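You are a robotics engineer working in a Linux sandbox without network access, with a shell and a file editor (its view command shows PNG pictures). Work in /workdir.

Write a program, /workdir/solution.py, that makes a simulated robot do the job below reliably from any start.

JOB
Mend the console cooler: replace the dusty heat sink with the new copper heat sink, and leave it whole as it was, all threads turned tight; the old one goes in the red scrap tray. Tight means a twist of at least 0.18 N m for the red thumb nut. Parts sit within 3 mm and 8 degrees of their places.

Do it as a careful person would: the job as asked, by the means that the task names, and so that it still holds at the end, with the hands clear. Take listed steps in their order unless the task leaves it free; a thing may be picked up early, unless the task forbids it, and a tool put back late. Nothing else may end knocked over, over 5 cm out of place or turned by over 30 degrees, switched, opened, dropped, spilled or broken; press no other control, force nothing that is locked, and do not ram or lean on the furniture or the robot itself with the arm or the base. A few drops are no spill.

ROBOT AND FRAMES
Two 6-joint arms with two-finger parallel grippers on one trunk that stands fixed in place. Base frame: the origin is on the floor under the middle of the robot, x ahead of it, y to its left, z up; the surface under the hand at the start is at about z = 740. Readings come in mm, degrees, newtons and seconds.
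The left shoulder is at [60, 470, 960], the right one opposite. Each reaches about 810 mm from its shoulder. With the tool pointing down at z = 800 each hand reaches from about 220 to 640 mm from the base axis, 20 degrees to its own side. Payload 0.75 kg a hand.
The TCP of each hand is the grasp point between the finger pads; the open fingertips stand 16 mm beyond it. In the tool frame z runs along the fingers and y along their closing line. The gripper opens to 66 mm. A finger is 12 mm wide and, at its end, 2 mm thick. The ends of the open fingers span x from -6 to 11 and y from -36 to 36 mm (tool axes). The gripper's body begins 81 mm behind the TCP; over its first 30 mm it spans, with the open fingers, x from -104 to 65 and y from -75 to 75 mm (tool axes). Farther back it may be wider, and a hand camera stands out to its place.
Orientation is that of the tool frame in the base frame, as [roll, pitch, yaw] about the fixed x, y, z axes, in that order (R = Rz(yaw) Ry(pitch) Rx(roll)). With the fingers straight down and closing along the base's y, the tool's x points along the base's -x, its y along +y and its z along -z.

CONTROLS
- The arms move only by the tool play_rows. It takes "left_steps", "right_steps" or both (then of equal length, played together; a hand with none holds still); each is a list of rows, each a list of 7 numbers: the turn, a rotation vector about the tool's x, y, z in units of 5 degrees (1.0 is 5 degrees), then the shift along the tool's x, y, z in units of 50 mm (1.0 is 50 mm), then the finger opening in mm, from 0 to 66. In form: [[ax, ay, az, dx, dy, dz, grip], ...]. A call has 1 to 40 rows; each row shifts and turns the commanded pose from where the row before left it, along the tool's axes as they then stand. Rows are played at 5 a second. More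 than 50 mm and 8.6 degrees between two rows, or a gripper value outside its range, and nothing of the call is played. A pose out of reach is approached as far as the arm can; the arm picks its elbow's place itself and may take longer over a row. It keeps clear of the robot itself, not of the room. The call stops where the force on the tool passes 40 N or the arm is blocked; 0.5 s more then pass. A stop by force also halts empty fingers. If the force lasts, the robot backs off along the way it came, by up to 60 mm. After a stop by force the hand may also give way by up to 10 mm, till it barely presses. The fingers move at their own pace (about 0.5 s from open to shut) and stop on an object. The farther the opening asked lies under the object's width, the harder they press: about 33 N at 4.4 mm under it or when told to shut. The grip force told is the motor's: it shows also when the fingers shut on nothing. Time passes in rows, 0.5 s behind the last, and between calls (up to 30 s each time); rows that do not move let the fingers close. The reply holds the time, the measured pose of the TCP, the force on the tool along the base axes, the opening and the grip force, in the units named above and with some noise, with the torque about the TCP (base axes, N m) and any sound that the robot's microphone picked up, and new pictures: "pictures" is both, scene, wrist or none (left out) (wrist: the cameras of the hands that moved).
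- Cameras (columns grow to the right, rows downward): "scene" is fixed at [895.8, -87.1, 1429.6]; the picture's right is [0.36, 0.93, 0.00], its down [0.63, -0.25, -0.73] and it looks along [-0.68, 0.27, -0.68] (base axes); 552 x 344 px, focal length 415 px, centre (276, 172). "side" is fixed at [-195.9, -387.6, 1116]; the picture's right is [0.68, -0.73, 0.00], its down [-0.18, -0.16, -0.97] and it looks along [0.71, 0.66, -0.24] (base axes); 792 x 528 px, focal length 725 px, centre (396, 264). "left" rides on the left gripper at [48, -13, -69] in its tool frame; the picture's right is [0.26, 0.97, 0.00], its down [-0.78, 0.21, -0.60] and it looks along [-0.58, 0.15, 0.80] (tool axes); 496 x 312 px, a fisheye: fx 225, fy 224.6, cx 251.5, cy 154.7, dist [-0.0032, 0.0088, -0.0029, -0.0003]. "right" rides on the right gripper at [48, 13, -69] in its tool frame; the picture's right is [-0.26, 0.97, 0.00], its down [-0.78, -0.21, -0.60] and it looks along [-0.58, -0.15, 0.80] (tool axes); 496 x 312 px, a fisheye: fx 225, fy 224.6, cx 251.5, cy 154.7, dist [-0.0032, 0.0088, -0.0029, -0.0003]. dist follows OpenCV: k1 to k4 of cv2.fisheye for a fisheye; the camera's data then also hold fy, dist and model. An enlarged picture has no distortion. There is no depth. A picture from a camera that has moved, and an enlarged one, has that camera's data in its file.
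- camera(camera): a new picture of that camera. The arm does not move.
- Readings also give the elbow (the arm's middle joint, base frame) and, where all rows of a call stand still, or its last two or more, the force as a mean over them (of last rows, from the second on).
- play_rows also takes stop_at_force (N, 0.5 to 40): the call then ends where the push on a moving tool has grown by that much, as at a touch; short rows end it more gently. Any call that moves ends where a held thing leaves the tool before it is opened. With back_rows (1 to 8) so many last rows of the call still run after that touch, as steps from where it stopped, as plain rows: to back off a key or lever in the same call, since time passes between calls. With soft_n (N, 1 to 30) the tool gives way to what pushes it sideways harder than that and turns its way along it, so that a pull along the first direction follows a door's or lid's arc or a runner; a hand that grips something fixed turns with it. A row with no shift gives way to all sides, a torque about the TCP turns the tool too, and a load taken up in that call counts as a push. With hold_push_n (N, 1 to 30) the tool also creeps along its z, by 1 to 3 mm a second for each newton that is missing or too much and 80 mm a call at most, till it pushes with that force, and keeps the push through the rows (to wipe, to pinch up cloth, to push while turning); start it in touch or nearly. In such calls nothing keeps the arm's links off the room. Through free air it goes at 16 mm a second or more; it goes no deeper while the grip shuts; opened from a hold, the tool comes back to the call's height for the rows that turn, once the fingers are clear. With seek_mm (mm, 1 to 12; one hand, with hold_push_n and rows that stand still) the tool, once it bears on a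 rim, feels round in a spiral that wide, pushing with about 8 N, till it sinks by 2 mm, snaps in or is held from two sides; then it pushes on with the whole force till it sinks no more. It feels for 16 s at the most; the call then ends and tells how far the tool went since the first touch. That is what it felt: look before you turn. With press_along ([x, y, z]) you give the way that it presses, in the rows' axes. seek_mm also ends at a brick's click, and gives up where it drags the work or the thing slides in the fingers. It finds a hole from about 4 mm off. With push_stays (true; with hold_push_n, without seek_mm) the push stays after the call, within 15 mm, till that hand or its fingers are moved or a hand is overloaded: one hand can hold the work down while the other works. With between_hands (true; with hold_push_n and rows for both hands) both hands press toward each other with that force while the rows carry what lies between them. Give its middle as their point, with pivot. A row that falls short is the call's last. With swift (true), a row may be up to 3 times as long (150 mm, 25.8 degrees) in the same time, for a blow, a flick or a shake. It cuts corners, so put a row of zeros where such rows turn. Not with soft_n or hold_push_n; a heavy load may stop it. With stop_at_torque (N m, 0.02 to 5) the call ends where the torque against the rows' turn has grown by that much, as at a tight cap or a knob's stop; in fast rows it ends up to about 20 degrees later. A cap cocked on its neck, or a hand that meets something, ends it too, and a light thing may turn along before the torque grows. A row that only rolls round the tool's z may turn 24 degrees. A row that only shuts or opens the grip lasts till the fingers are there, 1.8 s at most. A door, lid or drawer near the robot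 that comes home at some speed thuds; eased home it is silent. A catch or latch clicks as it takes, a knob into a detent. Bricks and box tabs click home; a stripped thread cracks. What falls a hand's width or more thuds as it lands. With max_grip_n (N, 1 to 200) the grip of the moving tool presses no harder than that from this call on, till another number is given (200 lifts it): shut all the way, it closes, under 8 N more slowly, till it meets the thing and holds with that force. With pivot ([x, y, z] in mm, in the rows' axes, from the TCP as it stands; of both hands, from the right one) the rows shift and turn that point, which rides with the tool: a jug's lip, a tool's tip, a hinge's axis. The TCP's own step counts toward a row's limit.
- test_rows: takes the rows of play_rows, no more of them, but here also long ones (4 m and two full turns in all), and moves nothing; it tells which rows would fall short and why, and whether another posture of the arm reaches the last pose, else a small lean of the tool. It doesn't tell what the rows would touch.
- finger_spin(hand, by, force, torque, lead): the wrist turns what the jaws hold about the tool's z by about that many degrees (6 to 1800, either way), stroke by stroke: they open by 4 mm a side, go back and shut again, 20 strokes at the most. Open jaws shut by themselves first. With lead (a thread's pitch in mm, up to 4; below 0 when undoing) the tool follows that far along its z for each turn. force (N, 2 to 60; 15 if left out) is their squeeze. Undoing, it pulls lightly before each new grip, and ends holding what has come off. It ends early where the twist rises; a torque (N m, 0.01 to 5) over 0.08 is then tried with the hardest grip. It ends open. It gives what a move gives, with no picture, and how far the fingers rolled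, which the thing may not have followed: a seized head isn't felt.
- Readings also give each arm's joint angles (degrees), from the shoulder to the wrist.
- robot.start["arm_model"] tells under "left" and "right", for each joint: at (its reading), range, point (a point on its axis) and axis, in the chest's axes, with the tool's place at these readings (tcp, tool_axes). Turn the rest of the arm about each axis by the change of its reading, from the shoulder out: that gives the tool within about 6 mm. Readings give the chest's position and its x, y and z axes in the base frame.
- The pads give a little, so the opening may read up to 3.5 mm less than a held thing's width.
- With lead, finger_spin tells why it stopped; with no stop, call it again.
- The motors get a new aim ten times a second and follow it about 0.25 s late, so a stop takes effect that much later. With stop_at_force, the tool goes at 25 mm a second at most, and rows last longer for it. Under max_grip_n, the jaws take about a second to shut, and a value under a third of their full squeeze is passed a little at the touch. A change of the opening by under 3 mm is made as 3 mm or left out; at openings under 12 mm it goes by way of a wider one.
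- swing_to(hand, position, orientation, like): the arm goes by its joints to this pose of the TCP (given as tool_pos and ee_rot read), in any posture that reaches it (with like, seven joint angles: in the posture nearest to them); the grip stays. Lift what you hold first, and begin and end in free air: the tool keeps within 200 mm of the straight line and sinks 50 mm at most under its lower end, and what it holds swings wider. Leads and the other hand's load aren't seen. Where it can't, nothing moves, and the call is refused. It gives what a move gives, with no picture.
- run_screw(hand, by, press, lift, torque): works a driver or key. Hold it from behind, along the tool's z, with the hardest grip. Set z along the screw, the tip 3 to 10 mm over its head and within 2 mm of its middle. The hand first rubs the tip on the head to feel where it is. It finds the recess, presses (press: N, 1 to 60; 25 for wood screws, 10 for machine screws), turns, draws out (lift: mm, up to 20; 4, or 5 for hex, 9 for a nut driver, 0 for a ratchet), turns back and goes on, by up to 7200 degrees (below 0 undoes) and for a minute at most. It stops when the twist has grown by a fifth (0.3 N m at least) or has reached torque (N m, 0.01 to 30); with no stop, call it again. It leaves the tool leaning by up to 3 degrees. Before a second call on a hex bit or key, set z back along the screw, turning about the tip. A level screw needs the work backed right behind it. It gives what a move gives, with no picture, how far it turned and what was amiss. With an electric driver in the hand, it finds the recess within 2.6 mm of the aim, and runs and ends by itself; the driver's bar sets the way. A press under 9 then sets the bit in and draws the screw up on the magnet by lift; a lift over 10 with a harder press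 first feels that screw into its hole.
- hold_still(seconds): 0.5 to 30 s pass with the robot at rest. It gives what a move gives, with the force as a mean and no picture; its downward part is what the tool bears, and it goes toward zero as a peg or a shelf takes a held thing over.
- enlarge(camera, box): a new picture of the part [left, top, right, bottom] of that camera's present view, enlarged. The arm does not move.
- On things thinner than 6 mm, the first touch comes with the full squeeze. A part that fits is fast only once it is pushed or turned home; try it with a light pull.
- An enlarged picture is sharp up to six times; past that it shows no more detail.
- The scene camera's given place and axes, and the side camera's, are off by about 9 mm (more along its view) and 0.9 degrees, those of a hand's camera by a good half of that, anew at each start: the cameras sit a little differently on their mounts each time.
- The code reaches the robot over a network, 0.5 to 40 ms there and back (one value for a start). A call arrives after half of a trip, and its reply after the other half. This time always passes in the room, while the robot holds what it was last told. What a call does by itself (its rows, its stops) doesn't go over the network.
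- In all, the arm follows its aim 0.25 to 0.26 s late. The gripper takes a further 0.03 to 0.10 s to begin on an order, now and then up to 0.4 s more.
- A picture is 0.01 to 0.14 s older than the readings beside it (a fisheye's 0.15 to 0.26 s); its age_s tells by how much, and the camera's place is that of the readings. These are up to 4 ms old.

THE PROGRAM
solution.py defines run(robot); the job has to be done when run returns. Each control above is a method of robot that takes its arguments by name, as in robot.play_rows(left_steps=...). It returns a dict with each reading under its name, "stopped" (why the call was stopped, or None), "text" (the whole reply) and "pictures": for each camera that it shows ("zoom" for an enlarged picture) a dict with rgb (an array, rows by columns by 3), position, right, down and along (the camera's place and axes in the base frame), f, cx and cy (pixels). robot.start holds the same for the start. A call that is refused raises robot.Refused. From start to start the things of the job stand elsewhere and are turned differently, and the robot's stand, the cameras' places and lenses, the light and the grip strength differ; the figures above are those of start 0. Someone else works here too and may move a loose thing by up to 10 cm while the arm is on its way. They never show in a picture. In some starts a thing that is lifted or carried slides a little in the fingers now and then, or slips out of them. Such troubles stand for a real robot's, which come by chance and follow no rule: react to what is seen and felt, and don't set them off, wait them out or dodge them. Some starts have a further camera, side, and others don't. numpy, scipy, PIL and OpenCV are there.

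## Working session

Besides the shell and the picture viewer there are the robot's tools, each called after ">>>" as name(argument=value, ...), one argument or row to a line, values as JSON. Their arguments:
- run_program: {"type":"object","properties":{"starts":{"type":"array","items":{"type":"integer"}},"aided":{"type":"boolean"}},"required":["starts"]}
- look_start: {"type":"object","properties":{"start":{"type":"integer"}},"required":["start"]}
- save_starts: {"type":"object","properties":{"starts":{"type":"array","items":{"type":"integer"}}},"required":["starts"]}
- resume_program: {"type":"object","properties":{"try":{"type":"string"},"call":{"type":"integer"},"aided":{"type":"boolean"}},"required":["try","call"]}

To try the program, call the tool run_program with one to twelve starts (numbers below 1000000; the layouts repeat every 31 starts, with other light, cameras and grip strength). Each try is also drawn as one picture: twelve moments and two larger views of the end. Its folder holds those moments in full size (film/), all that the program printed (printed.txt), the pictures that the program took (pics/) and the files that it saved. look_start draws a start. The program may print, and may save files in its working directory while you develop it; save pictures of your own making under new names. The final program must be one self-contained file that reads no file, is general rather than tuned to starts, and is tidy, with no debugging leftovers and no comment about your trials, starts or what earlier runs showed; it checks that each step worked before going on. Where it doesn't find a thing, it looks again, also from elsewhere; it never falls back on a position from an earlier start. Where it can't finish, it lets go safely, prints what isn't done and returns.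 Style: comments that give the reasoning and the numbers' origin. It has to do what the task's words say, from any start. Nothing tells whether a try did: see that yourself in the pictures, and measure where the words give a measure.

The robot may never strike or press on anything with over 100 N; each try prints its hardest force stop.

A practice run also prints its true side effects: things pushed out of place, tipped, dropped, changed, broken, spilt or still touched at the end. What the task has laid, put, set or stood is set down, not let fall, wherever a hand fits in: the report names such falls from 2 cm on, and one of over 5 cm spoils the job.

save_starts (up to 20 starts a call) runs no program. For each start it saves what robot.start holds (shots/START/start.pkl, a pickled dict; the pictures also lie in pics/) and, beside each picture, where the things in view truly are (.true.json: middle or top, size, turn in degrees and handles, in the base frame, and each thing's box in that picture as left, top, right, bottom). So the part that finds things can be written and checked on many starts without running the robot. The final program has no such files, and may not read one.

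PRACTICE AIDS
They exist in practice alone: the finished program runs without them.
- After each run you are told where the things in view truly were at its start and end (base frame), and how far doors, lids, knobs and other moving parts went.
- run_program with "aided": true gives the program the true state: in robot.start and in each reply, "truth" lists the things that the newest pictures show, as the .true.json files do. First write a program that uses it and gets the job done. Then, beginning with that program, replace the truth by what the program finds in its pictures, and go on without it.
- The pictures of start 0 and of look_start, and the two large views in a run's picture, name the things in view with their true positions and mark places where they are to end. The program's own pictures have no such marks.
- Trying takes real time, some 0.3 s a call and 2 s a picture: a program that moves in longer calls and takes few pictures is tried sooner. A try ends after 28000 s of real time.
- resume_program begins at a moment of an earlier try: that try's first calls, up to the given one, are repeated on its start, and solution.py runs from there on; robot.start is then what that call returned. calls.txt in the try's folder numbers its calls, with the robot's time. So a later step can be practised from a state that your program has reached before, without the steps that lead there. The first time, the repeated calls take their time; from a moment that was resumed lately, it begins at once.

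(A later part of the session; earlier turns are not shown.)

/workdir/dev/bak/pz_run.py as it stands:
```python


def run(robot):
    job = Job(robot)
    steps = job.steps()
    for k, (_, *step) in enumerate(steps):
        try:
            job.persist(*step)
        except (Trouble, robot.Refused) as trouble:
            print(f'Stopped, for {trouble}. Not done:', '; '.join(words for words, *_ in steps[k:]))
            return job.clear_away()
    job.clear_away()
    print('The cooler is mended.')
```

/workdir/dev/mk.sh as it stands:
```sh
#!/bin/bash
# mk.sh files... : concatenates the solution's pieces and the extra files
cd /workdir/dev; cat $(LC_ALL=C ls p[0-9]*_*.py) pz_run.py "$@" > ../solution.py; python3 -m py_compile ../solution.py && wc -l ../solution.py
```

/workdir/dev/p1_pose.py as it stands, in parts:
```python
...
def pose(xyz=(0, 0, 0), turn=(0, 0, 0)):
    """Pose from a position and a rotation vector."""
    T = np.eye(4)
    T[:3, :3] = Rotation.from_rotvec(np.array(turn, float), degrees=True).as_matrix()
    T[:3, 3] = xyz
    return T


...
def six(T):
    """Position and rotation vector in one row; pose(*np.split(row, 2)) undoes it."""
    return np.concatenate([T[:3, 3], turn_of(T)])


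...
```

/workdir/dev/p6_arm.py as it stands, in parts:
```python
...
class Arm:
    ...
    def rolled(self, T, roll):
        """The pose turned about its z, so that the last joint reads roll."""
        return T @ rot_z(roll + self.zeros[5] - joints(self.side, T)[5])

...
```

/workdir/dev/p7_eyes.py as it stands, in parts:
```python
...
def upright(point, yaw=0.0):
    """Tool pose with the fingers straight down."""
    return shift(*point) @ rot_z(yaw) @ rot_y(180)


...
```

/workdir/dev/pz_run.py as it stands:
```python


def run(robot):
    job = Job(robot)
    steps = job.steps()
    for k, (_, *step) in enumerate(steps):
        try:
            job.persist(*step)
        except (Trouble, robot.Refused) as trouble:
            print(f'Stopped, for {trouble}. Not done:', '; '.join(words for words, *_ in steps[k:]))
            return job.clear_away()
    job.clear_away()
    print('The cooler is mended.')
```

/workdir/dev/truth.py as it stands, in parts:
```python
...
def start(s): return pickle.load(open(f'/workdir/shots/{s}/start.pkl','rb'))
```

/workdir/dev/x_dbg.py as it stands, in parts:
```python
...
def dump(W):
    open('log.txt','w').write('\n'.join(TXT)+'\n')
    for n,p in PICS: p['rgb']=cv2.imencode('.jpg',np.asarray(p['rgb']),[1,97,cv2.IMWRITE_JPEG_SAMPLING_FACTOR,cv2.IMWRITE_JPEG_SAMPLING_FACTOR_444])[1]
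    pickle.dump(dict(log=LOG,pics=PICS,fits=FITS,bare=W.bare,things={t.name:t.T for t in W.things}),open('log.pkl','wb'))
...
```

>>> run_program(
  starts=[124,125,126,127,128,129,130,131,132,133,134,135],
  aided=false,
)

```text
start 124: the program ran to its end; ended at 1178 s after 901 calls; force stops 0; side effects: none; picture: runs/044_start124/film.png
truly, at the start (base frame, mm): open games console middle [369.0, 101.0, 801.0], turned -86.0 degrees; copper heat sink middle [449.0, -75.0, 768.0], turned -17.0 degrees; blue air collar middle [374.0, 102.0, 813.0], turned -86.0 degrees; processor fan middle [374.0, 102.0, 822.0], turned -86.0 degrees; clamp bar middle [374.0, 102.0, 834.0], turned -86.0 degrees; red thumb nut middle [371.0, 149.0, 846.0], turned -86.0 degrees; red thumb nut middle [377.0, 54.0, 846.0], turned -86.0 degrees; dusty heat sink middle [374.0, 102.0, 787.0], turned -86.0 degrees; scrap tray top [416.0, 305.0, 756.0], turned -91.0 degrees; beige job board middle [356.0, 62.0, 746.0], turned -91.0 degrees; red scrap tray middle [416.0, 305.0, 766.0], turned -91.0 degrees; console cooler leaflet middle [635.0, 13.0, 873.0], turned -102.0 degrees
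truly, at the end (base frame, mm): open games console middle [362.0, 105.0, 801.0], turned -87.0 degrees; copper heat sink middle [368.0, 106.0, 787.0], turned 93.0 degrees; blue air collar middle [367.0, 106.0, 813.0], turned -87.0 degrees; processor fan middle [367.0, 106.0, 822.0], turned -87.0 degrees; clamp bar middle [368.0, 105.0, 834.0], turned -87.0 degrees; red thumb nut middle [365.0, 154.0, 846.0], turned -7.0 degrees; red thumb nut middle [370.0, 58.0, 846.0], turned 12.0 degrees; dusty heat sink middle [419.0, 306.0, 772.0], turned -31.0 degrees; scrap tray top [416.0, 306.0, 756.0], turned -91.0 degrees; red scrap tray middle [416.0, 306.0, 766.0], turned -91.0 degrees
The cooler is mended.

start 125: the program ran to its end; ended at 1150 s after 903 calls; force stops 0; side effects: none; picture: runs/044_start125/film.png
truly, at the start (base frame, mm): open games console middle [392.0, -117.0, 801.0], turned -140.0 degrees; copper heat sink middle [290.0, -320.0, 768.0], turned -74.0 degrees; blue air collar middle [396.0, -121.0, 813.0], turned -140.0 degrees; processor fan middle [396.0, -121.0, 822.0], turned -140.0 degrees; clamp bar middle [396.0, -121.0, 834.0], turned -140.0 degrees; red thumb nut middle [432.0, -90.0, 846.0], turned -140.0 degrees; red thumb nut middle [359.0, -152.0, 846.0], turned -140.0 degrees; dusty heat sink middle [396.0, -121.0, 787.0], turned -140.0 degrees; scrap tray top [571.0, -5.0, 756.0], turned -138.0 degrees; console cooler leaflet middle [527.0, -369.0, 873.0], turned -130.0 degrees; beige job board middle [354.0, -130.0, 746.0], turned -138.0 degrees; red scrap tray middle [571.0, -5.0, 766.0], turned -138.0 degrees
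truly, at the end (base frame, mm): open games console middle [392.0, -119.0, 801.0], turned -140.0 degrees; copper heat sink middle [395.0, -123.0, 787.0], turned -140.0 degrees; blue air collar middle [395.0, -122.0, 813.0], turned -140.0 degrees; processor fan middle [396.0, -122.0, 822.0], turned -140.0 degrees; clamp bar middle [395.0, -123.0, 834.0], turned -140.0 degrees; red thumb nut middle [432.0, -92.0, 846.0], turned 1.0 degrees; red thumb nut middle [358.0, -154.0, 846.0], turned -50.0 degrees; dusty heat sink middle [573.0, -3.0, 772.0], turned -137.0 degrees; scrap tray top [571.0, -6.0, 756.0], turned -138.0 degrees; console cooler leaflet middle [527.0, -369.0, 873.0], turned -130.0 degrees; beige job board middle [353.0, -130.0, 746.0], turned -138.0 degrees
Trying again: the right arm was stopped: None
The cooler is mended.

start 126: the program ran to its end; ended at 1315 s after 969 calls; force stops 0; side effects: none; picture: runs/044_start126/film.png
truly, at the start (base frame, mm): open games console middle [355.0, -2.0, 801.0], turned -91.0 degrees; copper heat sink middle [398.0, -171.0, 768.0], turned 10.0 degrees; blue air collar middle [360.0, -2.0, 813.0], turned -91.0 degrees; processor fan middle [360.0, -2.0, 822.0], turned -91.0 degrees; clamp bar middle [360.0, -2.0, 834.0], turned -91.0 degrees; red thumb nut middle [361.0, 46.0, 846.0], turned -91.0 degrees; red thumb nut middle [358.0, -50.0, 846.0], turned -91.0 degrees; dusty heat sink middle [360.0, -2.0, 787.0], turned -91.0 degrees; scrap tray top [455.0, 241.0, 756.0], turned -96.0 degrees; beige job board middle [375.0, 3.0, 746.0], turned -96.0 degrees; red scrap tray middle [455.0, 241.0, 766.0], turned -96.0 degrees; console cooler leaflet middle [677.0, 8.0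, 873.0], turned -93.0 degrees
truly, at the end (base frame, mm): open games console middle [352.0, 0.0, 801.0], turned -91.0 degrees; copper heat sink middle [357.0, 0.0, 787.0], turned 89.0 degrees; blue air collar middle [357.0, 0.0, 813.0], turned -91.0 degrees; processor fan middle [358.0, 0.0, 822.0], turned -91.0 degrees; clamp bar middle [358.0, 0.0, 834.0], turned -91.0 degrees; red thumb nut middle [358.0, 48.0, 846.0], turned -69.0 degrees; red thumb nut middle [357.0, -48.0, 846.0], turned 68.0 degrees; dusty heat sink middle [456.0, 241.0, 772.0], turned -36.0 degrees; scrap tray top [455.0, 241.0, 756.0], turned -96.0 degrees; red scrap tray middle [455.0, 241.0, 766.0], turned -96.0 degrees
The cooler is mended.

start 127: the program ran to its end; ended at 1121 s after 881 calls; force stops 0; side effects: none; picture: runs/044_start127/film.png
truly, at the start (base frame, mm): open games console middle [430.0, -160.0, 801.0], turned -146.0 degrees; copper heat sink middle [322.0, -398.0, 768.0], turned 125.0 degrees; blue air collar middle [433.0, -164.0, 813.0], turned -146.0 degrees; processor fan middle [433.0, -164.0, 822.0], turned -146.0 degrees; clamp bar middle [433.0, -164.0, 834.0], turned -146.0 degrees; red thumb nut middle [473.0, -137.0, 846.0], turned -146.0 degrees; red thumb nut middle [393.0, -191.0, 846.0], turned -146.0 degrees; dusty heat sink middle [433.0, -164.0, 787.0], turned -146.0 degrees; scrap tray top [641.0, -77.0, 756.0], turned -140.0 degrees; beige job board middle [418.0, -193.0, 746.0], turned -140.0 degrees; console cooler leaflet middle [611.0, -430.0, 873.0], turned -144.0 degrees; red scrap tray middle [641.0, -77.0, 766.0], turned -140.0 degrees
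truly, at the end (base frame, mm): open games console middle [429.0, -161.0, 801.0], turned -146.0 degrees; copper heat sink middle [432.0, -165.0, 787.0], turned -146.0 degrees; blue air collar middle [432.0, -165.0, 813.0], turned -146.0 degrees; processor fan middle [433.0, -165.0, 822.0], turned -146.0 degrees; clamp bar middle [432.0, -165.0, 834.0], turned -146.0 degrees; red thumb nut middle [472.0, -138.0, 846.0], turned 48.0 degrees; red thumb nut middle [392.0, -192.0, 846.0], turned 72.0 degrees; dusty heat sink middle [621.0, -74.0, 772.0], turned -140.0 degrees; scrap tray top [640.0, -76.0, 756.0], turned -141.0 degrees; beige job board middle [418.0, -193.0, 746.0], turned -140.0 degrees; console cooler leaflet middle [611.0, -430.0, 873.0], turned -144.0 degrees
The cooler is mended.

start 128: the program ran to its end; ended at 1224 s after 940 calls; force stops 0; side effects: none; picture: runs/044_start128/film.png
truly, at the start (base frame, mm): open games console middle [375.0, 58.0, 801.0], turned -79.0 degrees; copper heat sink middle [458.0, -110.0, 768.0], turned -177.0 degrees; blue air collar middle [380.0, 59.0, 813.0], turned -79.0 degrees; processor fan middle [380.0, 59.0, 822.0], turned -79.0 degrees; clamp bar middle [380.0, 59.0, 834.0], turned -79.0 degrees; red thumb nut middle [371.0, 106.0, 846.0], turned -79.0 degrees; red thumb nut middle [388.0, 12.0, 846.0], turned -79.0 degrees; dusty heat sink middle [380.0, 59.0, 787.0], turned -79.0 degrees; scrap tray top [438.0, 266.0, 756.0], turned -90.0 degrees; beige job board middle [382.0, 22.0, 746.0], turned -90.0 degrees; red scrap tray middle [438.0, 266.0, 766.0], turned -90.0 degrees; console cooler leaflet middle [643.0, 88.0, 873.0], turned -92.0 degrees
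truly, at the end (base frame, mm): open games console middle [373.0, 60.0, 801.0], turned -79.0 degrees; copper heat sink middle [378.0, 61.0, 787.0], turned 101.0 degrees; blue air collar middle [377.0, 61.0, 813.0], turned -79.0 degrees; processor fan middle [378.0, 61.0, 822.0], turned -79.0 degrees; clamp bar middle [378.0, 61.0, 834.0], turned -79.0 degrees; red thumb nut middle [369.0, 108.0, 846.0], turned 28.0 degrees; red thumb nut middle [387.0, 14.0, 846.0], turned 109.0 degrees; dusty heat sink middle [438.0, 265.0, 772.0], turned -30.0 degrees; scrap tray top [438.0, 267.0, 756.0], turned -90.0 degrees; red scrap tray middle [438.0, 267.0, 766.0], turned -90.0 degrees
Trying again: the clamp bar is not where it was
The cooler is mended.

start 129: the program ran to its end; ended at 1154 s after 893 calls; force stops 0; side effects: none; picture: runs/044_start129/film.png
truly, at the start (base frame, mm): open games console middle [358.0, -128.0, 801.0], turned -133.0 degrees; copper heat sink middle [273.0, -431.0, 764.0], turned 38.0 degrees; blue air collar middle [362.0, -131.0, 813.0], turned -133.0 degrees; processor fan middle [362.0, -131.0, 822.0], turned -133.0 degrees; clamp bar middle [362.0, -131.0, 834.0], turned -133.0 degrees; red thumb nut middle [395.0, -96.0, 846.0], turned -133.0 degrees; red thumb nut middle [329.0, -166.0, 846.0], turned -133.0 degrees; dusty heat sink middle [362.0, -131.0, 787.0], turned -133.0 degrees; scrap tray top [529.0, -43.0, 756.0], turned -133.0 degrees; console cooler leaflet middle [554.0, -426.0, 873.0], turned -147.0 degrees; red scrap tray middle [529.0, -43.0, 766.0], turned -133.0 degrees; beige job board middle [321.0, -184.0, 746.0], turned -133.0 degrees
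truly, at the end (base frame, mm): open games console middle [358.0, -131.0, 801.0], turned -134.0 degrees; copper heat sink middle [362.0, -135.0, 787.0], turned 46.0 degrees; blue air collar middle [361.0, -134.0, 813.0], turned -134.0 degrees; processor fan middle [361.0, -134.0, 822.0], turned -134.0 degrees; clamp bar middle [362.0, -135.0, 834.0], turned -134.0 degrees; red thumb nut middle [395.0, -101.0, 846.0], turned 99.0 degrees; red thumb nut middle [328.0, -169.0, 846.0], turned -175.0 degrees; dusty heat sink middle [531.0, -43.0, 772.0], turned 17.0 degrees; scrap tray top [529.0, -44.0, 756.0], turned -133.0 degrees; console cooler leaflet middle [554.0, -426.0, 873.0], turned -147.0 degrees; beige job board middle [321.0, -184.0, 746.0], turned -133.0 degrees
The cooler is mended.

start 130: the program ran to its end; ended at 1043 s after 792 calls; force stops 0; side effects: none; picture: runs/044_start130/film.png
truly, at the start (base frame, mm): open games console middle [354.0, -159.0, 801.0], turned -142.0 degrees; copper heat sink middle [266.0, -387.0, 768.0], turned -118.0 degrees; blue air collar middle [357.0, -163.0, 813.0], turned -142.0 degrees; processor fan middle [357.0, -163.0, 822.0], turned -142.0 degrees; clamp bar middle [357.0, -163.0, 834.0], turned -142.0 degrees; red thumb nut middle [395.0, -134.0, 846.0], turned -142.0 degrees; red thumb nut middle [319.0, -192.0, 846.0], turned -142.0 degrees; dusty heat sink middle [357.0, -163.0, 787.0], turned -142.0 degrees; scrap tray top [574.0, -12.0, 756.0], turned -136.0 degrees; beige job board middle [360.0, -144.0, 746.0], turned -136.0 degrees; red scrap tray middle [574.0, -12.0, 766.0], turned -136.0 degrees; console cooler leaflet middle [630.0, -347.0, 873.0], turned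 -124.0 degrees
truly, at the end (base frame, mm): open games console middle [354.0, -160.0, 801.0], turned -143.0 degrees; copper heat sink middle [357.0, -164.0, 787.0], turned -143.0 degrees; blue air collar middle [356.0, -164.0, 813.0], turned -143.0 degrees; processor fan middle [357.0, -164.0, 822.0], turned -143.0 degrees; clamp bar middle [356.0, -163.0, 835.0], turned -143.0 degrees; red thumb nut middle [395.0, -135.0, 846.0], turned 90.0 degrees; red thumb nut middle [242.0, -479.0, 747.0], turned 82.0 degrees; dusty heat sink middle [575.0, -13.0, 772.0], turned 58.0 degrees; scrap tray top [574.0, -12.0, 756.0], turned -136.0 degrees; beige job board middle [360.0, -144.0, 746.0], turned -136.0 degrees; console cooler leaflet middle [630.0, -347.0, 873.0], turned -124.0 degrees
Trying again: the copper heat sink is not where it was
Trying again: the clamp bar is not where it was
Trying again: the clamp bar cannot be gripped as planned
Trying again: the right arm was stopped: None
Trying again: the right arm was stopped: None
Trying again: the right arm was stopped: None
Trying again: the right arm was stopped: None
Trying again: the right arm was stopped: None
Trying again: the right arm was stopped: None
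Trying again: the right arm was stopped: None
Trying again: the right arm was stopped: None
Trying again: the right arm was stopped: None
Stopped, for the right arm was stopped: None. Not done: screw on the second thumb nut; tighten the thumb nuts; check the scrap tray

start 131: the program ran to its end; ended at 1388 s after 1124 calls; force stops 0; side effects: none; picture: runs/044_start131/film.png
truly, at the start (base frame, mm): open games console middle [386.0, -127.0, 801.0], turned -125.0 degrees; copper heat sink middle [297.0, -288.0, 768.0], turned -96.0 degrees; blue air collar middle [390.0, -130.0, 813.0], turned -125.0 degrees; processor fan middle [390.0, -130.0, 822.0], turned -125.0 degrees; clamp bar middle [390.0, -130.0, 834.0], turned -125.0 degrees; red thumb nut middle [417.0, -91.0, 846.0], turned -125.0 degrees; red thumb nut middle [362.0, -169.0, 846.0], turned -125.0 degrees; dusty heat sink middle [390.0, -130.0, 787.0], turned -125.0 degrees; scrap tray top [558.0, -9.0, 756.0], turned -132.0 degrees; red scrap tray middle [558.0, -9.0, 766.0], turned -132.0 degrees; console cooler leaflet middle [597.0, -313.0, 873.0], turned -139.0 degrees; beige job board middle [352.0, -153.0, 746.0], turned -132.0 degrees
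truly, at the end (base frame, mm): open games console middle [384.0, -130.0, 801.0], turned -127.0 degrees; copper heat sink middle [388.0, -133.0, 787.0], turned -127.0 degrees; blue air collar middle [388.0, -132.0, 813.0], turned -127.0 degrees; processor fan middle [388.0, -132.0, 822.0], turned -127.0 degrees; clamp bar middle [388.0, -133.0, 834.0], turned -127.0 degrees; red thumb nut middle [416.0, -95.0, 846.0], turned -51.0 degrees; red thumb nut middle [359.0, -172.0, 846.0], turned 134.0 degrees; dusty heat sink middle [559.0, -8.0, 772.0], turned 31.0 degrees; scrap tray top [558.0, -9.0, 756.0], turned -132.0 degrees; console cooler leaflet middle [597.0, -313.0, 873.0], turned -139.0 degrees; beige job board middle [352.0, -153.0, 746.0], turned -132.0 degrees
Trying again: the right arm was stopped: None
Trying again: the right arm was stopped: None
Trying again: the right arm was stopped: None
Trying again: the right arm was stopped: None
Trying again: the right arm was stopped: None
Trying again: the right arm was stopped: None
The cooler is mended.

start 132: the program ran to its end; ended at 1256 s after 956 calls; force stops 0; side effects: none; picture: runs/044_start132/film.png
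truly, at the start (base frame, mm): open games console middle [370.0, -171.0, 801.0], turned -124.0 degrees; copper heat sink middle [293.0, -453.0, 768.0], turned -117.0 degrees; blue air collar middle [374.0, -174.0, 813.0], turned -124.0 degrees; processor fan middle [374.0, -174.0, 822.0], turned -124.0 degrees; clamp bar middle [374.0, -174.0, 834.0], turned -124.0 degrees; red thumb nut middle [401.0, -134.0, 846.0], turned -124.0 degrees; red thumb nut middle [348.0, -214.0, 846.0], turned -124.0 degrees; dusty heat sink middle [374.0, -174.0, 787.0], turned -124.0 degrees; scrap tray top [588.0, -36.0, 756.0], turned -132.0 degrees; beige job board middle [383.0, -181.0, 746.0], turned -132.0 degrees; red scrap tray middle [588.0, -36.0, 766.0], turned -132.0 degrees; console cooler leaflet middle [625.0, -352.0, 873.0], turned -123.0 degrees
truly, at the end (base frame, mm): open games console middle [368.0, -174.0, 801.0], turned -124.0 degrees; copper heat sink middle [373.0, -177.0, 787.0], turned -124.0 degrees; blue air collar middle [373.0, -178.0, 813.0], turned -124.0 degrees; processor fan middle [373.0, -178.0, 822.0], turned -124.0 degrees; clamp bar middle [373.0, -178.0, 834.0], turned -124.0 degrees; red thumb nut middle [400.0, -137.0, 846.0], turned 31.0 degrees; red thumb nut middle [346.0, -217.0, 846.0], turned 156.0 degrees; dusty heat sink middle [592.0, -34.0, 772.0], turned 63.0 degrees; scrap tray top [588.0, -36.0, 756.0], turned -132.0 degrees; beige job board middle [383.0, -181.0, 746.0], turned -132.0 degrees; console cooler leaflet middle [625.0, -352.0, 873.0], turned -123.0 degrees
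Trying again: the second thumb nut is not where it was
The cooler is mended.

start 133: the program ran to its end; ended at 1313 s after 986 calls; force stops 0; side effects: none; picture: runs/044_start133/film.png
truly, at the start (base frame, mm): open games console middle [376.0, 65.0, 801.0], turned -82.0 degrees; copper heat sink middle [484.0, -102.0, 768.0], turned -66.0 degrees; blue air collar middle [381.0, 66.0, 813.0], turned -82.0 degrees; processor fan middle [381.0, 66.0, 822.0], turned -82.0 degrees; clamp bar middle [381.0, 66.0, 834.0], turned -82.0 degrees; red thumb nut middle [374.0, 113.0, 846.0], turned -82.0 degrees; red thumb nut middle [388.0, 18.0, 846.0], turned -82.0 degrees; dusty heat sink middle [381.0, 66.0, 787.0], turned -82.0 degrees; scrap tray top [411.0, 257.0, 756.0], turned -85.0 degrees; beige job board middle [379.0, 8.0, 746.0], turned -85.0 degrees; red scrap tray middle [411.0, 257.0, 766.0], turned -85.0 degrees; console cooler leaflet middle [670.0, 2.0, 873.0], turned -85.0 degrees
truly, at the end (base frame, mm): open games console middle [372.0, 71.0, 801.0], turned -80.0 degrees; copper heat sink middle [377.0, 72.0, 787.0], turned 100.0 degrees; blue air collar middle [377.0, 71.0, 813.0], turned -80.0 degrees; processor fan middle [377.0, 71.0, 822.0], turned -80.0 degrees; clamp bar middle [377.0, 72.0, 834.0], turned -80.0 degrees; red thumb nut middle [369.0, 119.0, 846.0], turned 122.0 degrees; red thumb nut middle [385.0, 24.0, 846.0], turned -26.0 degrees; dusty heat sink middle [414.0, 257.0, 772.0], turned -24.0 degrees; scrap tray top [411.0, 257.0, 756.0], turned -85.0 degrees; red scrap tray middle [411.0, 257.0, 766.0], turned -85.0 degrees
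The cooler is mended.

start 134: the program ran to its end; ended at 1136 s after 910 calls; force stops 0; side effects: none; picture: runs/044_start134/film.png
truly, at the start (base frame, mm): open games console middle [381.0, -128.0, 801.0], turned -135.0 degrees; copper heat sink middle [295.0, -289.0, 768.0], turned 146.0 degrees; blue air collar middle [384.0, -132.0, 813.0], turned -135.0 degrees; processor fan middle [384.0, -132.0, 822.0], turned -135.0 degrees; clamp bar middle [384.0, -132.0, 834.0], turned -135.0 degrees; red thumb nut middle [418.0, -98.0, 846.0], turned -135.0 degrees; red thumb nut middle [350.0, -166.0, 846.0], turned -135.0 degrees; dusty heat sink middle [384.0, -132.0, 787.0], turned -135.0 degrees; scrap tray top [554.0, -32.0, 756.0], turned -139.0 degrees; console cooler leaflet middle [553.0, -348.0, 873.0], turned -141.0 degrees; beige job board middle [333.0, -150.0, 746.0], turned -139.0 degrees; red scrap tray middle [554.0, -32.0, 766.0], turned -139.0 degrees
truly, at the end (base frame, mm): open games console middle [376.0, -135.0, 801.0], turned -136.0 degrees; copper heat sink middle [380.0, -138.0, 787.0], turned -136.0 degrees; blue air collar middle [380.0, -139.0, 813.0], turned -136.0 degrees; processor fan middle [380.0, -139.0, 822.0], turned -136.0 degrees; clamp bar middle [380.0, -140.0, 834.0], turned -136.0 degrees; red thumb nut middle [414.0, -105.0, 846.0], turned 73.0 degrees; red thumb nut middle [345.0, -172.0, 846.0], turned 86.0 degrees; dusty heat sink middle [557.0, -32.0, 772.0], turned 70.0 degrees; scrap tray top [554.0, -33.0, 756.0], turned -139.0 degrees; console cooler leaflet middle [553.0, -348.0, 873.0], turned -141.0 degrees; beige job board middle [332.0, -150.0, 746.0], turned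 -139.0 degrees
Trying again: the clamp bar is not where it was
The cooler is mended.

start 135: the program ran to its end; ended at 1383 s after 1033 calls; force stops 0; side effects: none; picture: runs/044_start135/film.png
truly, at the start (base frame, mm): open games console middle [372.0, 8.0, 801.0], turned -105.0 degrees; copper heat sink middle [493.0, -239.0, 766.0], turned 120.0 degrees; blue air collar middle [377.0, 6.0, 813.0], turned -105.0 degrees; processor fan middle [377.0, 6.0, 822.0], turned -105.0 degrees; clamp bar middle [377.0, 6.0, 834.0], turned -105.0 degrees; red thumb nut middle [389.0, 53.0, 846.0], turned -105.0 degrees; red thumb nut middle [365.0, -40.0, 846.0], turned -105.0 degrees; dusty heat sink middle [377.0, 6.0, 787.0], turned -105.0 degrees; scrap tray top [461.0, 256.0, 756.0], turned -95.0 degrees; beige job board middle [385.0, 17.0, 746.0], turned -95.0 degrees; console cooler leaflet middle [654.0, 31.0, 873.0], turned -90.0 degrees; red scrap tray middle [461.0, 256.0, 766.0], turned -95.0 degrees
truly, at the end (base frame, mm): open games console middle [371.0, 10.0, 801.0], turned -104.0 degrees; copper heat sink middle [376.0, 9.0, 787.0], turned -104.0 degrees; blue air collar middle [376.0, 9.0, 813.0], turned -104.0 degrees; processor fan middle [375.0, 10.0, 822.0], turned -104.0 degrees; clamp bar middle [375.0, 9.0, 834.0], turned -104.0 degrees; red thumb nut middle [387.0, 55.0, 846.0], turned -32.0 degrees; red thumb nut middle [364.0, -38.0, 846.0], turned 18.0 degrees; dusty heat sink middle [462.0, 256.0, 772.0], turned -20.0 degrees; scrap tray top [461.0, 257.0, 756.0], turned -95.0 degrees; red scrap tray middle [461.0, 257.0, 766.0], turned -95.0 degrees
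Trying again: the air collar is not where it was
The cooler is mended.
```

```bash
cd /workdir/runs/044_start130; ls; wc -l calls.txt; tail -62 calls.txt | cut -c1-260
```

```text
calls.txt
film
film.png
pics
printed.txt
solution.py
792 calls.txt
731 966.4 s hold_still
732 966.4 s enlarge
733 967.5 s play_rows
734 968.2 s swing_to
735 970.1 s play_rows
736 972.3 s play_rows
737 973.4 s swing_to
738 975.3 s play_rows
739 976.3 s hold_still
740 976.3 s enlarge
741 977.7 s play_rows
742 978.4 s swing_to
743 980.4 s play_rows
744 982.1 s play_rows
745 983.2 s swing_to
746 985.2 s play_rows
747 986.2 s hold_still
748 986.2 s enlarge
749 987.5 s play_rows
750 988.5 s hold_still
751 988.5 s enlarge
752 989.5 s play_rows
753 990.2 s swing_to
754 992.2 s play_rows
755 994.5 s play_rows
756 995.6 s swing_to
757 997.3 s play_rows
758 998.4 s hold_still
759 998.4 s enlarge
760 999.7 s play_rows
761 1000.5 s swing_to
762 1002.4 s play_rows
763 1004.1 s play_rows
764 1005.3 s swing_to
765 1007.2 s play_rows
766 1008.2 s hold_still
767 1008.2 s enlarge
768 1009.3 s play_rows
769 1010.0 s swing_to
770 1012.0 s play_rows
771 1013.9 s play_rows
772 1015.0 s swing_to
773 1017.0 s play_rows
774 1018.0 s hold_still
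775 1018.0 s enlarge
776 1019.1 s play_rows
777 1019.9 s swing_to
778 1021.8 s play_rows
779 1023.7 s play_rows
780 1024.8 s swing_to
781 1026.7 s play_rows
782 1027.8 s hold_still
783 1027.8 s enlarge
784 1029.3 s play_rows
785 1030.3 s hold_still
786 1030.4 s enlarge
787 1031.3 s play_rows
788 1032.1 s swing_to
789 1034.0 s play_rows
790 1036.3 s play_rows
791 1037.1 s swing_to
792 1042.6 s play_rows
```

```bash
cd /workdir/runs; grep -n -B6 "stopped: None" 043_start17/log.txt | cut -c1-220; cat /workdir/dev/tr.py
```

```text
225- 463   632   held p65 fan 0.83 329 moved [-0.5  0.  -1.6 -0.2  0.3 -0.3]
226- 469   639   lower None 37:37.4(0.9,-0.4)4 29:29.2(0.4,-0.3)4 21:21.3(0.1,0.5)4 13:13.0(0.0,-0.3)4 5:5.0(0.5,-0.2)3
227- 473   643   lower -1.7 2:2.4(1.1,-0.2)3 -1:-0.6(1.3,-0.4)4 -4:-1.7(1.8,-0.9)22 -7:-1.8(1.9,-1.1)1
228- 475   645 STEP take off the air collar
229- 475   645   plan air collar right lean 0 [ 511. -242.  740.] -135 True
230- 477   649    TEXT None ["right hand out of reach, approached as far as the arm can: row 11 (row 11: the arm would meet the robot's body; short by 7.0 mm and 1.0 degrees)"]
231: 478   650 RECOVER the right arm was stopped: None | console 361 -135 801 y-133 t0; copper 258 -270 768 y-37 t0; collar 364 -139 813 y-133 t0; fan 282 -594 747 y105 t0; bar 291 -331 756 y-135 t0; nut 433 -301 747 y-8
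"tr.py run from to: calls with readings"
from off import *
d=load(sys.argv[1]); L=d['log']; dd=sorted(glob.glob('/workdir/runs/'+sys.argv[1]+'*'))[0]; S=pickle.load(open(dd+'/states.pkl','rb'))
a,b=int(sys.argv[2]),int(sys.argv[3]); st=[v for n,v in S.items() if n!='pics' and v[0]<=b][-1][1]; side='left'
for i in range(a-1,b):
    l=L[i]; o=l['out']
    if l['call']!='play_rows': print(i+1,l['call']); continue
    side='left' if 'left_steps' in l['args'] else 'right'; rows=np.array(l['args'][side+'_steps']); z=st['arms'][side=='right'][0]
    q=joints(side,reading(o,side)); T=forward(side,q+z)
    print(i+1,side[0],len(rows),'sum',(rows[:,3:6].sum(0)*50).round(1),(rows[:,:3].sum(0)*5).round(1),'g',rows[-1,6],'| at',T[:3,3].round(1),'q',q.round(1),'F',o[side+'_force'],'w%.0f'%norm(wrist_of(side,reading(o,side))),o[side+'_opening'],(o['stopped'] or '')[:40])
```

View /workdir/runs/044_start130/film.png

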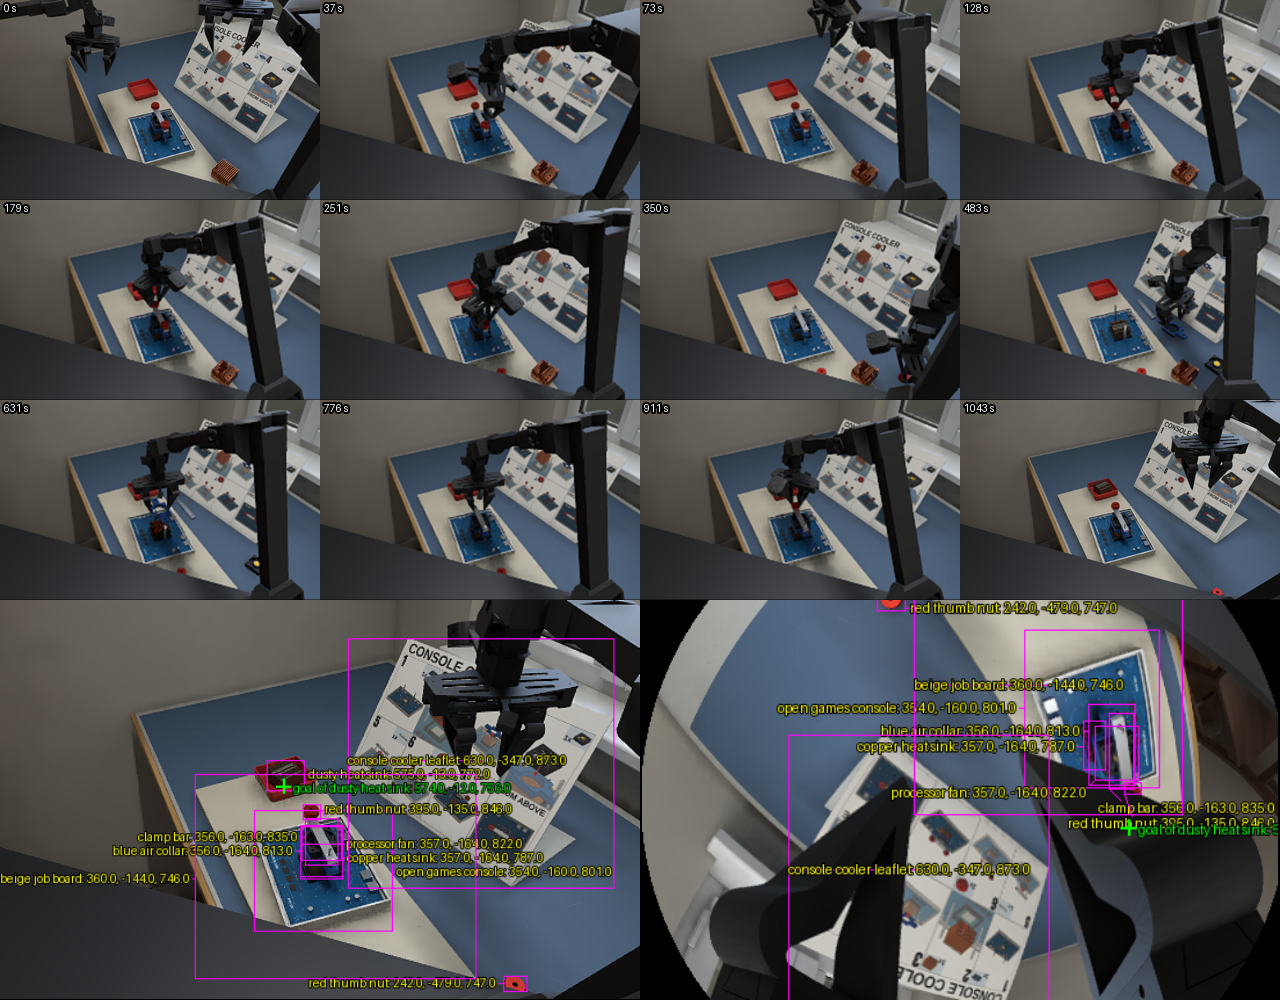

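```bash
cd /workdir/runs; grep -h "meet the robot" 0[34]*/log.txt | wc -l;  grep "meet the robot" 0[34]*/log.txt | cut -c1-230 | head -20; cd /workdir/dev; cp ../solution.py good_044.py; ./mk.sh x_dbg.py e9.py
```

```text
1
043_start17/log.txt: 477   649    TEXT None ["right hand out of reach, approached as far as the arm can: row 11 (row 11: the arm would meet the robot's body; short by 7.0 mm and 1.0 degrees)"]
2021 ../solution.py
```

>>> run_program(
  starts=[130,131,125],
  aided=true,
)

```text
start 130: the program ran to its end; ended at 1157 s after 925 calls; force stops 0; side effects: none; picture: runs/045_start130/film.png
truly, at the start (base frame, mm): open games console middle [354.0, -159.0, 801.0], turned -142.0 degrees; copper heat sink middle [266.0, -387.0, 768.0], turned -118.0 degrees; blue air collar middle [357.0, -163.0, 813.0], turned -142.0 degrees; processor fan middle [357.0, -163.0, 822.0], turned -142.0 degrees; clamp bar middle [357.0, -163.0, 834.0], turned -142.0 degrees; red thumb nut middle [395.0, -134.0, 846.0], turned -142.0 degrees; red thumb nut middle [319.0, -192.0, 846.0], turned -142.0 degrees; dusty heat sink middle [357.0, -163.0, 787.0], turned -142.0 degrees; scrap tray top [574.0, -12.0, 756.0], turned -136.0 degrees; beige job board middle [360.0, -144.0, 746.0], turned -136.0 degrees; red scrap tray middle [574.0, -12.0, 766.0], turned -136.0 degrees; console cooler leaflet middle [630.0, -347.0, 873.0], turned -124.0 degrees
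truly, at the end (base frame, mm): open games console middle [353.0, -164.0, 801.0], turned -144.0 degrees; copper heat sink middle [356.0, -169.0, 787.0], turned -144.0 degrees; blue air collar middle [356.0, -169.0, 813.0], turned -144.0 degrees; processor fan middle [356.0, -168.0, 822.0], turned -144.0 degrees; clamp bar middle [356.0, -169.0, 834.0], turned -144.0 degrees; red thumb nut middle [395.0, -140.0, 846.0], turned 57.0 degrees; red thumb nut middle [317.0, -197.0, 846.0], turned 67.0 degrees; dusty heat sink middle [576.0, -9.0, 772.0], turned 59.0 degrees; scrap tray top [574.0, -12.0, 756.0], turned -136.0 degrees; beige job board middle [360.0, -144.0, 746.0], turned -136.0 degrees; console cooler leaflet middle [630.0, -347.0, 873.0], turned -124.0 degrees
done
cpu 46.506937534

start 131: the program ran to its end; ended at 1200 s after 933 calls; force stops 0; side effects: none; picture: runs/045_start131/film.png
truly, at the start (base frame, mm): open games console middle [386.0, -127.0, 801.0], turned -125.0 degrees; copper heat sink middle [297.0, -288.0, 768.0], turned -96.0 degrees; blue air collar middle [390.0, -130.0, 813.0], turned -125.0 degrees; processor fan middle [390.0, -130.0, 822.0], turned -125.0 degrees; clamp bar middle [390.0, -130.0, 834.0], turned -125.0 degrees; red thumb nut middle [417.0, -91.0, 846.0], turned -125.0 degrees; red thumb nut middle [362.0, -169.0, 846.0], turned -125.0 degrees; dusty heat sink middle [390.0, -130.0, 787.0], turned -125.0 degrees; scrap tray top [558.0, -9.0, 756.0], turned -132.0 degrees; red scrap tray middle [558.0, -9.0, 766.0], turned -132.0 degrees; console cooler leaflet middle [597.0, -313.0, 873.0], turned -139.0 degrees; beige job board middle [352.0, -153.0, 746.0], turned -132.0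 degrees
truly, at the end (base frame, mm): open games console middle [383.0, -132.0, 801.0], turned -126.0 degrees; copper heat sink middle [387.0, -134.0, 787.0], turned -126.0 degrees; blue air collar middle [388.0, -134.0, 813.0], turned -126.0 degrees; processor fan middle [388.0, -135.0, 822.0], turned -126.0 degrees; clamp bar middle [387.0, -135.0, 834.0], turned -126.0 degrees; red thumb nut middle [415.0, -96.0, 846.0], turned 46.0 degrees; red thumb nut middle [359.0, -173.0, 846.0], turned 69.0 degrees; dusty heat sink middle [559.0, -8.0, 772.0], turned 63.0 degrees; scrap tray top [558.0, -9.0, 756.0], turned -132.0 degrees; console cooler leaflet middle [597.0, -313.0, 873.0], turned -139.0 degrees; beige job board middle [352.0, -153.0, 746.0], turned -132.0 degrees
Trying again: the dusty heat sink cannot be set down as planned
done
cpu 54.375301242

start 125: the program ran to its end; ended at 1145 s after 882 calls; force stops 0; side effects: none; picture: runs/045_start125/film.png
truly, at the start (base frame, mm): open games console middle [392.0, -117.0, 801.0], turned -140.0 degrees; copper heat sink middle [290.0, -320.0, 768.0], turned -74.0 degrees; blue air collar middle [396.0, -121.0, 813.0], turned -140.0 degrees; processor fan middle [396.0, -121.0, 822.0], turned -140.0 degrees; clamp bar middle [396.0, -121.0, 834.0], turned -140.0 degrees; red thumb nut middle [432.0, -90.0, 846.0], turned -140.0 degrees; red thumb nut middle [359.0, -152.0, 846.0], turned -140.0 degrees; dusty heat sink middle [396.0, -121.0, 787.0], turned -140.0 degrees; scrap tray top [571.0, -5.0, 756.0], turned -138.0 degrees; console cooler leaflet middle [527.0, -369.0, 873.0], turned -130.0 degrees; beige job board middle [354.0, -130.0, 746.0], turned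 -138.0 degrees; red scrap tray middle [571.0, -5.0, 766.0], turned -138.0 degrees
truly, at the end (base frame, mm): open games console middle [390.0, -120.0, 801.0], turned -140.0 degrees; copper heat sink middle [394.0, -124.0, 787.0], turned -140.0 degrees; blue air collar middle [394.0, -124.0, 813.0], turned -140.0 degrees; processor fan middle [394.0, -123.0, 822.0], turned -140.0 degrees; clamp bar middle [394.0, -124.0, 834.0], turned -140.0 degrees; red thumb nut middle [430.0, -93.0, 846.0], turned 96.0 degrees; red thumb nut middle [357.0, -155.0, 846.0], turned 56.0 degrees; dusty heat sink middle [573.0, -6.0, 772.0], turned -138.0 degrees; scrap tray top [571.0, -6.0, 756.0], turned -138.0 degrees; console cooler leaflet middle [527.0, -369.0, 873.0], turned -130.0 degrees; beige job board middle [354.0, -130.0, 746.0], turned -138.0 degrees
Trying again: the fan is not where it was
done
cpu 63.190981017
```

```bash
cd /workdir/dev; cat > e30.py <<'E'

def run(robot):
    np.set_printoptions(precision=1, suppress=True, linewidth=170)
    print(robot.start['text'][:1500])
E
./mk.sh e30.py; sed -n 715,745p ../runs/044_start130/calls.txt | tr '\n' ';'
```

```text
1891 ../solution.py
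715 945.8 s hold_still;716 945.8 s enlarge;717 947.1 s play_rows;718 947.8 s swing_to;719 949.8 s play_rows;720 951.7 s play_rows;721 952.8 s swing_to;722 954.8 s play_rows;723 955.8 s hold_still;724 955.8 s enlarge;725 957.1 s play_rows;726 957.8 s swing_to;727 959.7 s play_rows;728 961.9 s play_rows;729 963.0 s swing_to;730 965.4 s play_rows;731 966.4 s hold_still;732 966.4 s enlarge;733 967.5 s play_rows;734 968.2 s swing_to;735 970.1 s play_rows;736 972.3 s play_rows;737 973.4 s swing_to;738 975.3 s play_rows;739 976.3 s hold_still;740 976.3 s enlarge;741 977.7 s play_rows;742 978.4 s swing_to;743 980.4 s play_rows;744 982.1 s play_rows;745 983.2 s swing_to;
```

>>> resume_program(
  try="044_start130",
  call=733,
)

```text
start 130: the program ran to its end; ended at 967 s after 0 calls; force stops 0; side effects: none; picture: runs/046_start130/film.png
truly, at the start (base frame, mm): open games console middle [354.0, -159.0, 801.0], turned -142.0 degrees; copper heat sink middle [266.0, -387.0, 768.0], turned -118.0 degrees; blue air collar middle [357.0, -163.0, 813.0], turned -142.0 degrees; processor fan middle [357.0, -163.0, 822.0], turned -142.0 degrees; clamp bar middle [357.0, -163.0, 834.0], turned -142.0 degrees; red thumb nut middle [395.0, -134.0, 846.0], turned -142.0 degrees; red thumb nut middle [319.0, -192.0, 846.0], turned -142.0 degrees; dusty heat sink middle [357.0, -163.0, 787.0], turned -142.0 degrees; scrap tray top [574.0, -12.0, 756.0], turned -136.0 degrees; beige job board middle [360.0, -144.0, 746.0], turned -136.0 degrees; red scrap tray middle [574.0, -12.0, 766.0], turned -136.0 degrees; console cooler leaflet middle [630.0, -347.0, 873.0], turned -124.0 degrees
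truly, at the end (base frame, mm): open games console middle [354.0, -160.0, 801.0], turned -143.0 degrees; copper heat sink middle [357.0, -164.0, 787.0], turned -143.0 degrees; blue air collar middle [356.0, -164.0, 813.0], turned -143.0 degrees; processor fan middle [357.0, -164.0, 822.0], turned -143.0 degrees; clamp bar middle [356.0, -163.0, 835.0], turned -143.0 degrees; red thumb nut middle [395.0, -135.0, 846.0], turned 90.0 degrees; red thumb nut middle [242.0, -479.0, 747.0], turned 82.0 degrees; dusty heat sink middle [575.0, -13.0, 772.0], turned 58.0 degrees; scrap tray top [574.0, -12.0, 756.0], turned -136.0 degrees; beige job board middle [360.0, -144.0, 746.0], turned -136.0 degrees; console cooler leaflet middle [630.0, -347.0, 873.0], turned -124.0 degrees
time: 967.5
left_tool_pos: [295.7, 382.3, 1060.0]
left_ee_rot: [-179.9, 0.9, 159.4]
left_force: [0.2, 0.1, 0.6]
left_wrist_torque: [0.03, -0.01, 0.03]
left_opening: 66.0
left_gripper_force: 0.1
left_joint angles: [20.4, -20.9, 0.0, 111.3, 0.1, 88.8, -0.3]
left_elbow: [11.9, 488.2, 1261.0]
right_tool_pos: [242.5, -476.8, 798.0]
right_ee_rot: [179.2, 2.3, 69.5]
right_force: [2.4, -0.6, 4.2]
right_wrist_torque: [0.02, 0.2, -0.06]
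right_opening: 40.8
right_gripper_force: 0.0
right_joint angles: [0.5, -3.2, 0.0, 155.4, -5.1, 28.0, 115.5]
right_elbow: [103.0, -470.2, 1262.9]
right hand out of reach, approached as far as the arm can: row 2 (row 2: the arm would meet the robot's body; short by 4.0 mm and 0.0 degrees)
right joints allow a turn about the tool's z of: [20.0, 0.0]
chest position: [0.0, 0.2, 959.9]
chest axes: [[1.0, 0.0, 0.0], [0.0, 1.0, 0.0], [0.0, 0.0, 1.0]]
```

```bash
cd /workdir/dev; cat > e30.py <<'E'

def run(robot):
    np.set_printoptions(precision=1, suppress=True, linewidth=170)
    a=Arm(robot,'right')
    def rows(poses):
        here=a.read; out=[]
        for T in poses:
            s=six(inv(here)@T); here=T
            out.append([*(s[3:]/5).tolist(),*(s[:3]/50).tolist(),40.])
        return out
    for yaw in (69.5,0,150):
        P=[upright((330,-477,900),yaw)]+[upright((x,-477,775),yaw) for x in (330,300,280,260,240,220,200,330)]
        r=robot.test_rows(right_steps=rows(P)); print(list(r)); print(r['text'][:1500])
E
./mk.sh e30.py
```

```text
1900 ../solution.py
```

>>> run_program(
  starts=[130],
  aided=true,
)

```text
start 130: the program ran to its end; ended at 0 s after 3 calls; force stops 0; side effects: none; picture: runs/047_start130/film.png
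truly, at the start (base frame, mm): open games console middle [354.0, -159.0, 801.0], turned -142.0 degrees; copper heat sink middle [266.0, -387.0, 768.0], turned -118.0 degrees; blue air collar middle [357.0, -163.0, 813.0], turned -142.0 degrees; processor fan middle [357.0, -163.0, 822.0], turned -142.0 degrees; clamp bar middle [357.0, -163.0, 834.0], turned -142.0 degrees; red thumb nut middle [395.0, -134.0, 846.0], turned -142.0 degrees; red thumb nut middle [319.0, -192.0, 846.0], turned -142.0 degrees; dusty heat sink middle [357.0, -163.0, 787.0], turned -142.0 degrees; scrap tray top [574.0, -12.0, 756.0], turned -136.0 degrees; beige job board middle [360.0, -144.0, 746.0], turned -136.0 degrees; red scrap tray middle [574.0, -12.0, 766.0], turned -136.0 degrees; console cooler leaflet middle [630.0, -347.0, 873.0], turned -124.0 degrees
truly, at the end (base frame, mm): open games console middle [354.0, -159.0, 801.0], turned -142.0 degrees; copper heat sink middle [266.0, -387.0, 768.0], turned -118.0 degrees; blue air collar middle [357.0, -163.0, 813.0], turned -142.0 degrees; processor fan middle [357.0, -163.0, 822.0], turned -142.0 degrees; clamp bar middle [357.0, -163.0, 834.0], turned -142.0 degrees; red thumb nut middle [395.0, -134.0, 846.0], turned -142.0 degrees; red thumb nut middle [319.0, -192.0, 846.0], turned -142.0 degrees; dusty heat sink middle [357.0, -163.0, 787.0], turned -142.0 degrees; scrap tray top [574.0, -12.0, 756.0], turned -136.0 degrees; beige job board middle [360.0, -144.0, 746.0], turned -136.0 degrees; red scrap tray middle [574.0, -12.0, 766.0], turned -136.0 degrees; console cooler leaflet middle [630.0, -347.0, 873.0], turned -124.0 degrees
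['stopped', 'text', 'right hand would fall short', 'truth', 'pictures']
right hand would fall short: row 7, 8 (row 7: the arm would meet the robot's body; short by 20.0 mm and 0.0 degrees; another posture of the arm reaches the last pose)
['stopped', 'text', 'right hand would fall short', 'truth', 'pictures']
right hand would fall short: row 7, 8 (row 7: the arm would meet the robot's body; short by 7.0 mm and 0.0 degrees; another posture of the arm reaches the last pose)
['stopped', 'text', 'right hand would fall short', 'truth', 'pictures']
right hand would fall short: row 5, 6, 7, 8, 9 (row 5: the arm would meet the robot's body; short by 4.0 mm and 0.0 degrees; another posture of the arm reaches the last pose)
```

```bash
cd /workdir/dev; cat > e30.py <<'E'

def run(robot):
    import re,pickle
    out=[]; rnd=np.random.default_rng(1)
    def probe(a,y,z,roll,turn):
        far=a.rolled(upright((360,y,900)),0)
        R=a.rolled(upright((240,y,z)),roll)@pose(turn=turn); A=R.copy(); A[0,3]=400; B=R.copy(); B[0,3]=170
        M=a.rolled(upright((360,y,900)),roll/2)
        here=a.read; rows=[]
        for T in (far,M,A,B):
            s=six(inv(here)@T); here=T; rows.append([*(s[3:]/5).tolist(),*(s[:3]/50).tolist(),40.])
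        try: t=robot.test_rows(**{a.side+'_steps':rows})['text']
        except robot.Refused as e: t='REF '+str(e)
        out.append((a.side,y,z,roll,turn,B,t))
    a=Arm(robot,'right')
    for y in (-560,-470,-400,-300):
        for z in (770,795,830,870,910):
            for roll in range(-150,151,30): probe(a,y,z,roll,(0,0,0))
    for k in range(700):
        a=Arm(robot,'right' if k%4 else 'left'); sg=-1 if k%4 else 1
        probe(a,sg*rnd.uniform(150,680),rnd.uniform(760,920),rnd.uniform(-150,150),(0,rnd.choice([0,0,rnd.uniform(-30,30)]),0))
    pickle.dump(out,open('probe.pkl','wb'))
E
./mk.sh e30.py
```

```text
1909 ../solution.py
```

>>> run_program(
  starts=[130],
  aided=true,
)

```text
start 130: the program ran to its end; ended at 16 s after 920 calls; force stops 0; side effects: none; picture: runs/048_start130/film.png
truly, at the start (base frame, mm): open games console middle [354.0, -159.0, 801.0], turned -142.0 degrees; copper heat sink middle [266.0, -387.0, 768.0], turned -118.0 degrees; blue air collar middle [357.0, -163.0, 813.0], turned -142.0 degrees; processor fan middle [357.0, -163.0, 822.0], turned -142.0 degrees; clamp bar middle [357.0, -163.0, 834.0], turned -142.0 degrees; red thumb nut middle [395.0, -134.0, 846.0], turned -142.0 degrees; red thumb nut middle [319.0, -192.0, 846.0], turned -142.0 degrees; dusty heat sink middle [357.0, -163.0, 787.0], turned -142.0 degrees; scrap tray top [574.0, -12.0, 756.0], turned -136.0 degrees; beige job board middle [360.0, -144.0, 746.0], turned -136.0 degrees; red scrap tray middle [574.0, -12.0, 766.0], turned -136.0 degrees; console cooler leaflet middle [630.0, -347.0, 873.0], turned -124.0 degrees
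truly, at the end (base frame, mm): open games console middle [354.0, -159.0, 801.0], turned -142.0 degrees; copper heat sink middle [266.0, -387.0, 768.0], turned -118.0 degrees; blue air collar middle [357.0, -163.0, 813.0], turned -142.0 degrees; processor fan middle [357.0, -163.0, 822.0], turned -142.0 degrees; clamp bar middle [357.0, -163.0, 834.0], turned -142.0 degrees; red thumb nut middle [395.0, -134.0, 846.0], turned -142.0 degrees; red thumb nut middle [319.0, -192.0, 846.0], turned -142.0 degrees; dusty heat sink middle [357.0, -163.0, 787.0], turned -142.0 degrees; scrap tray top [574.0, -12.0, 756.0], turned -136.0 degrees; beige job board middle [360.0, -144.0, 746.0], turned -136.0 degrees; red scrap tray middle [574.0, -12.0, 766.0], turned -136.0 degrees; console cooler leaflet middle [630.0, -347.0, 873.0], turned -124.0 degrees
```

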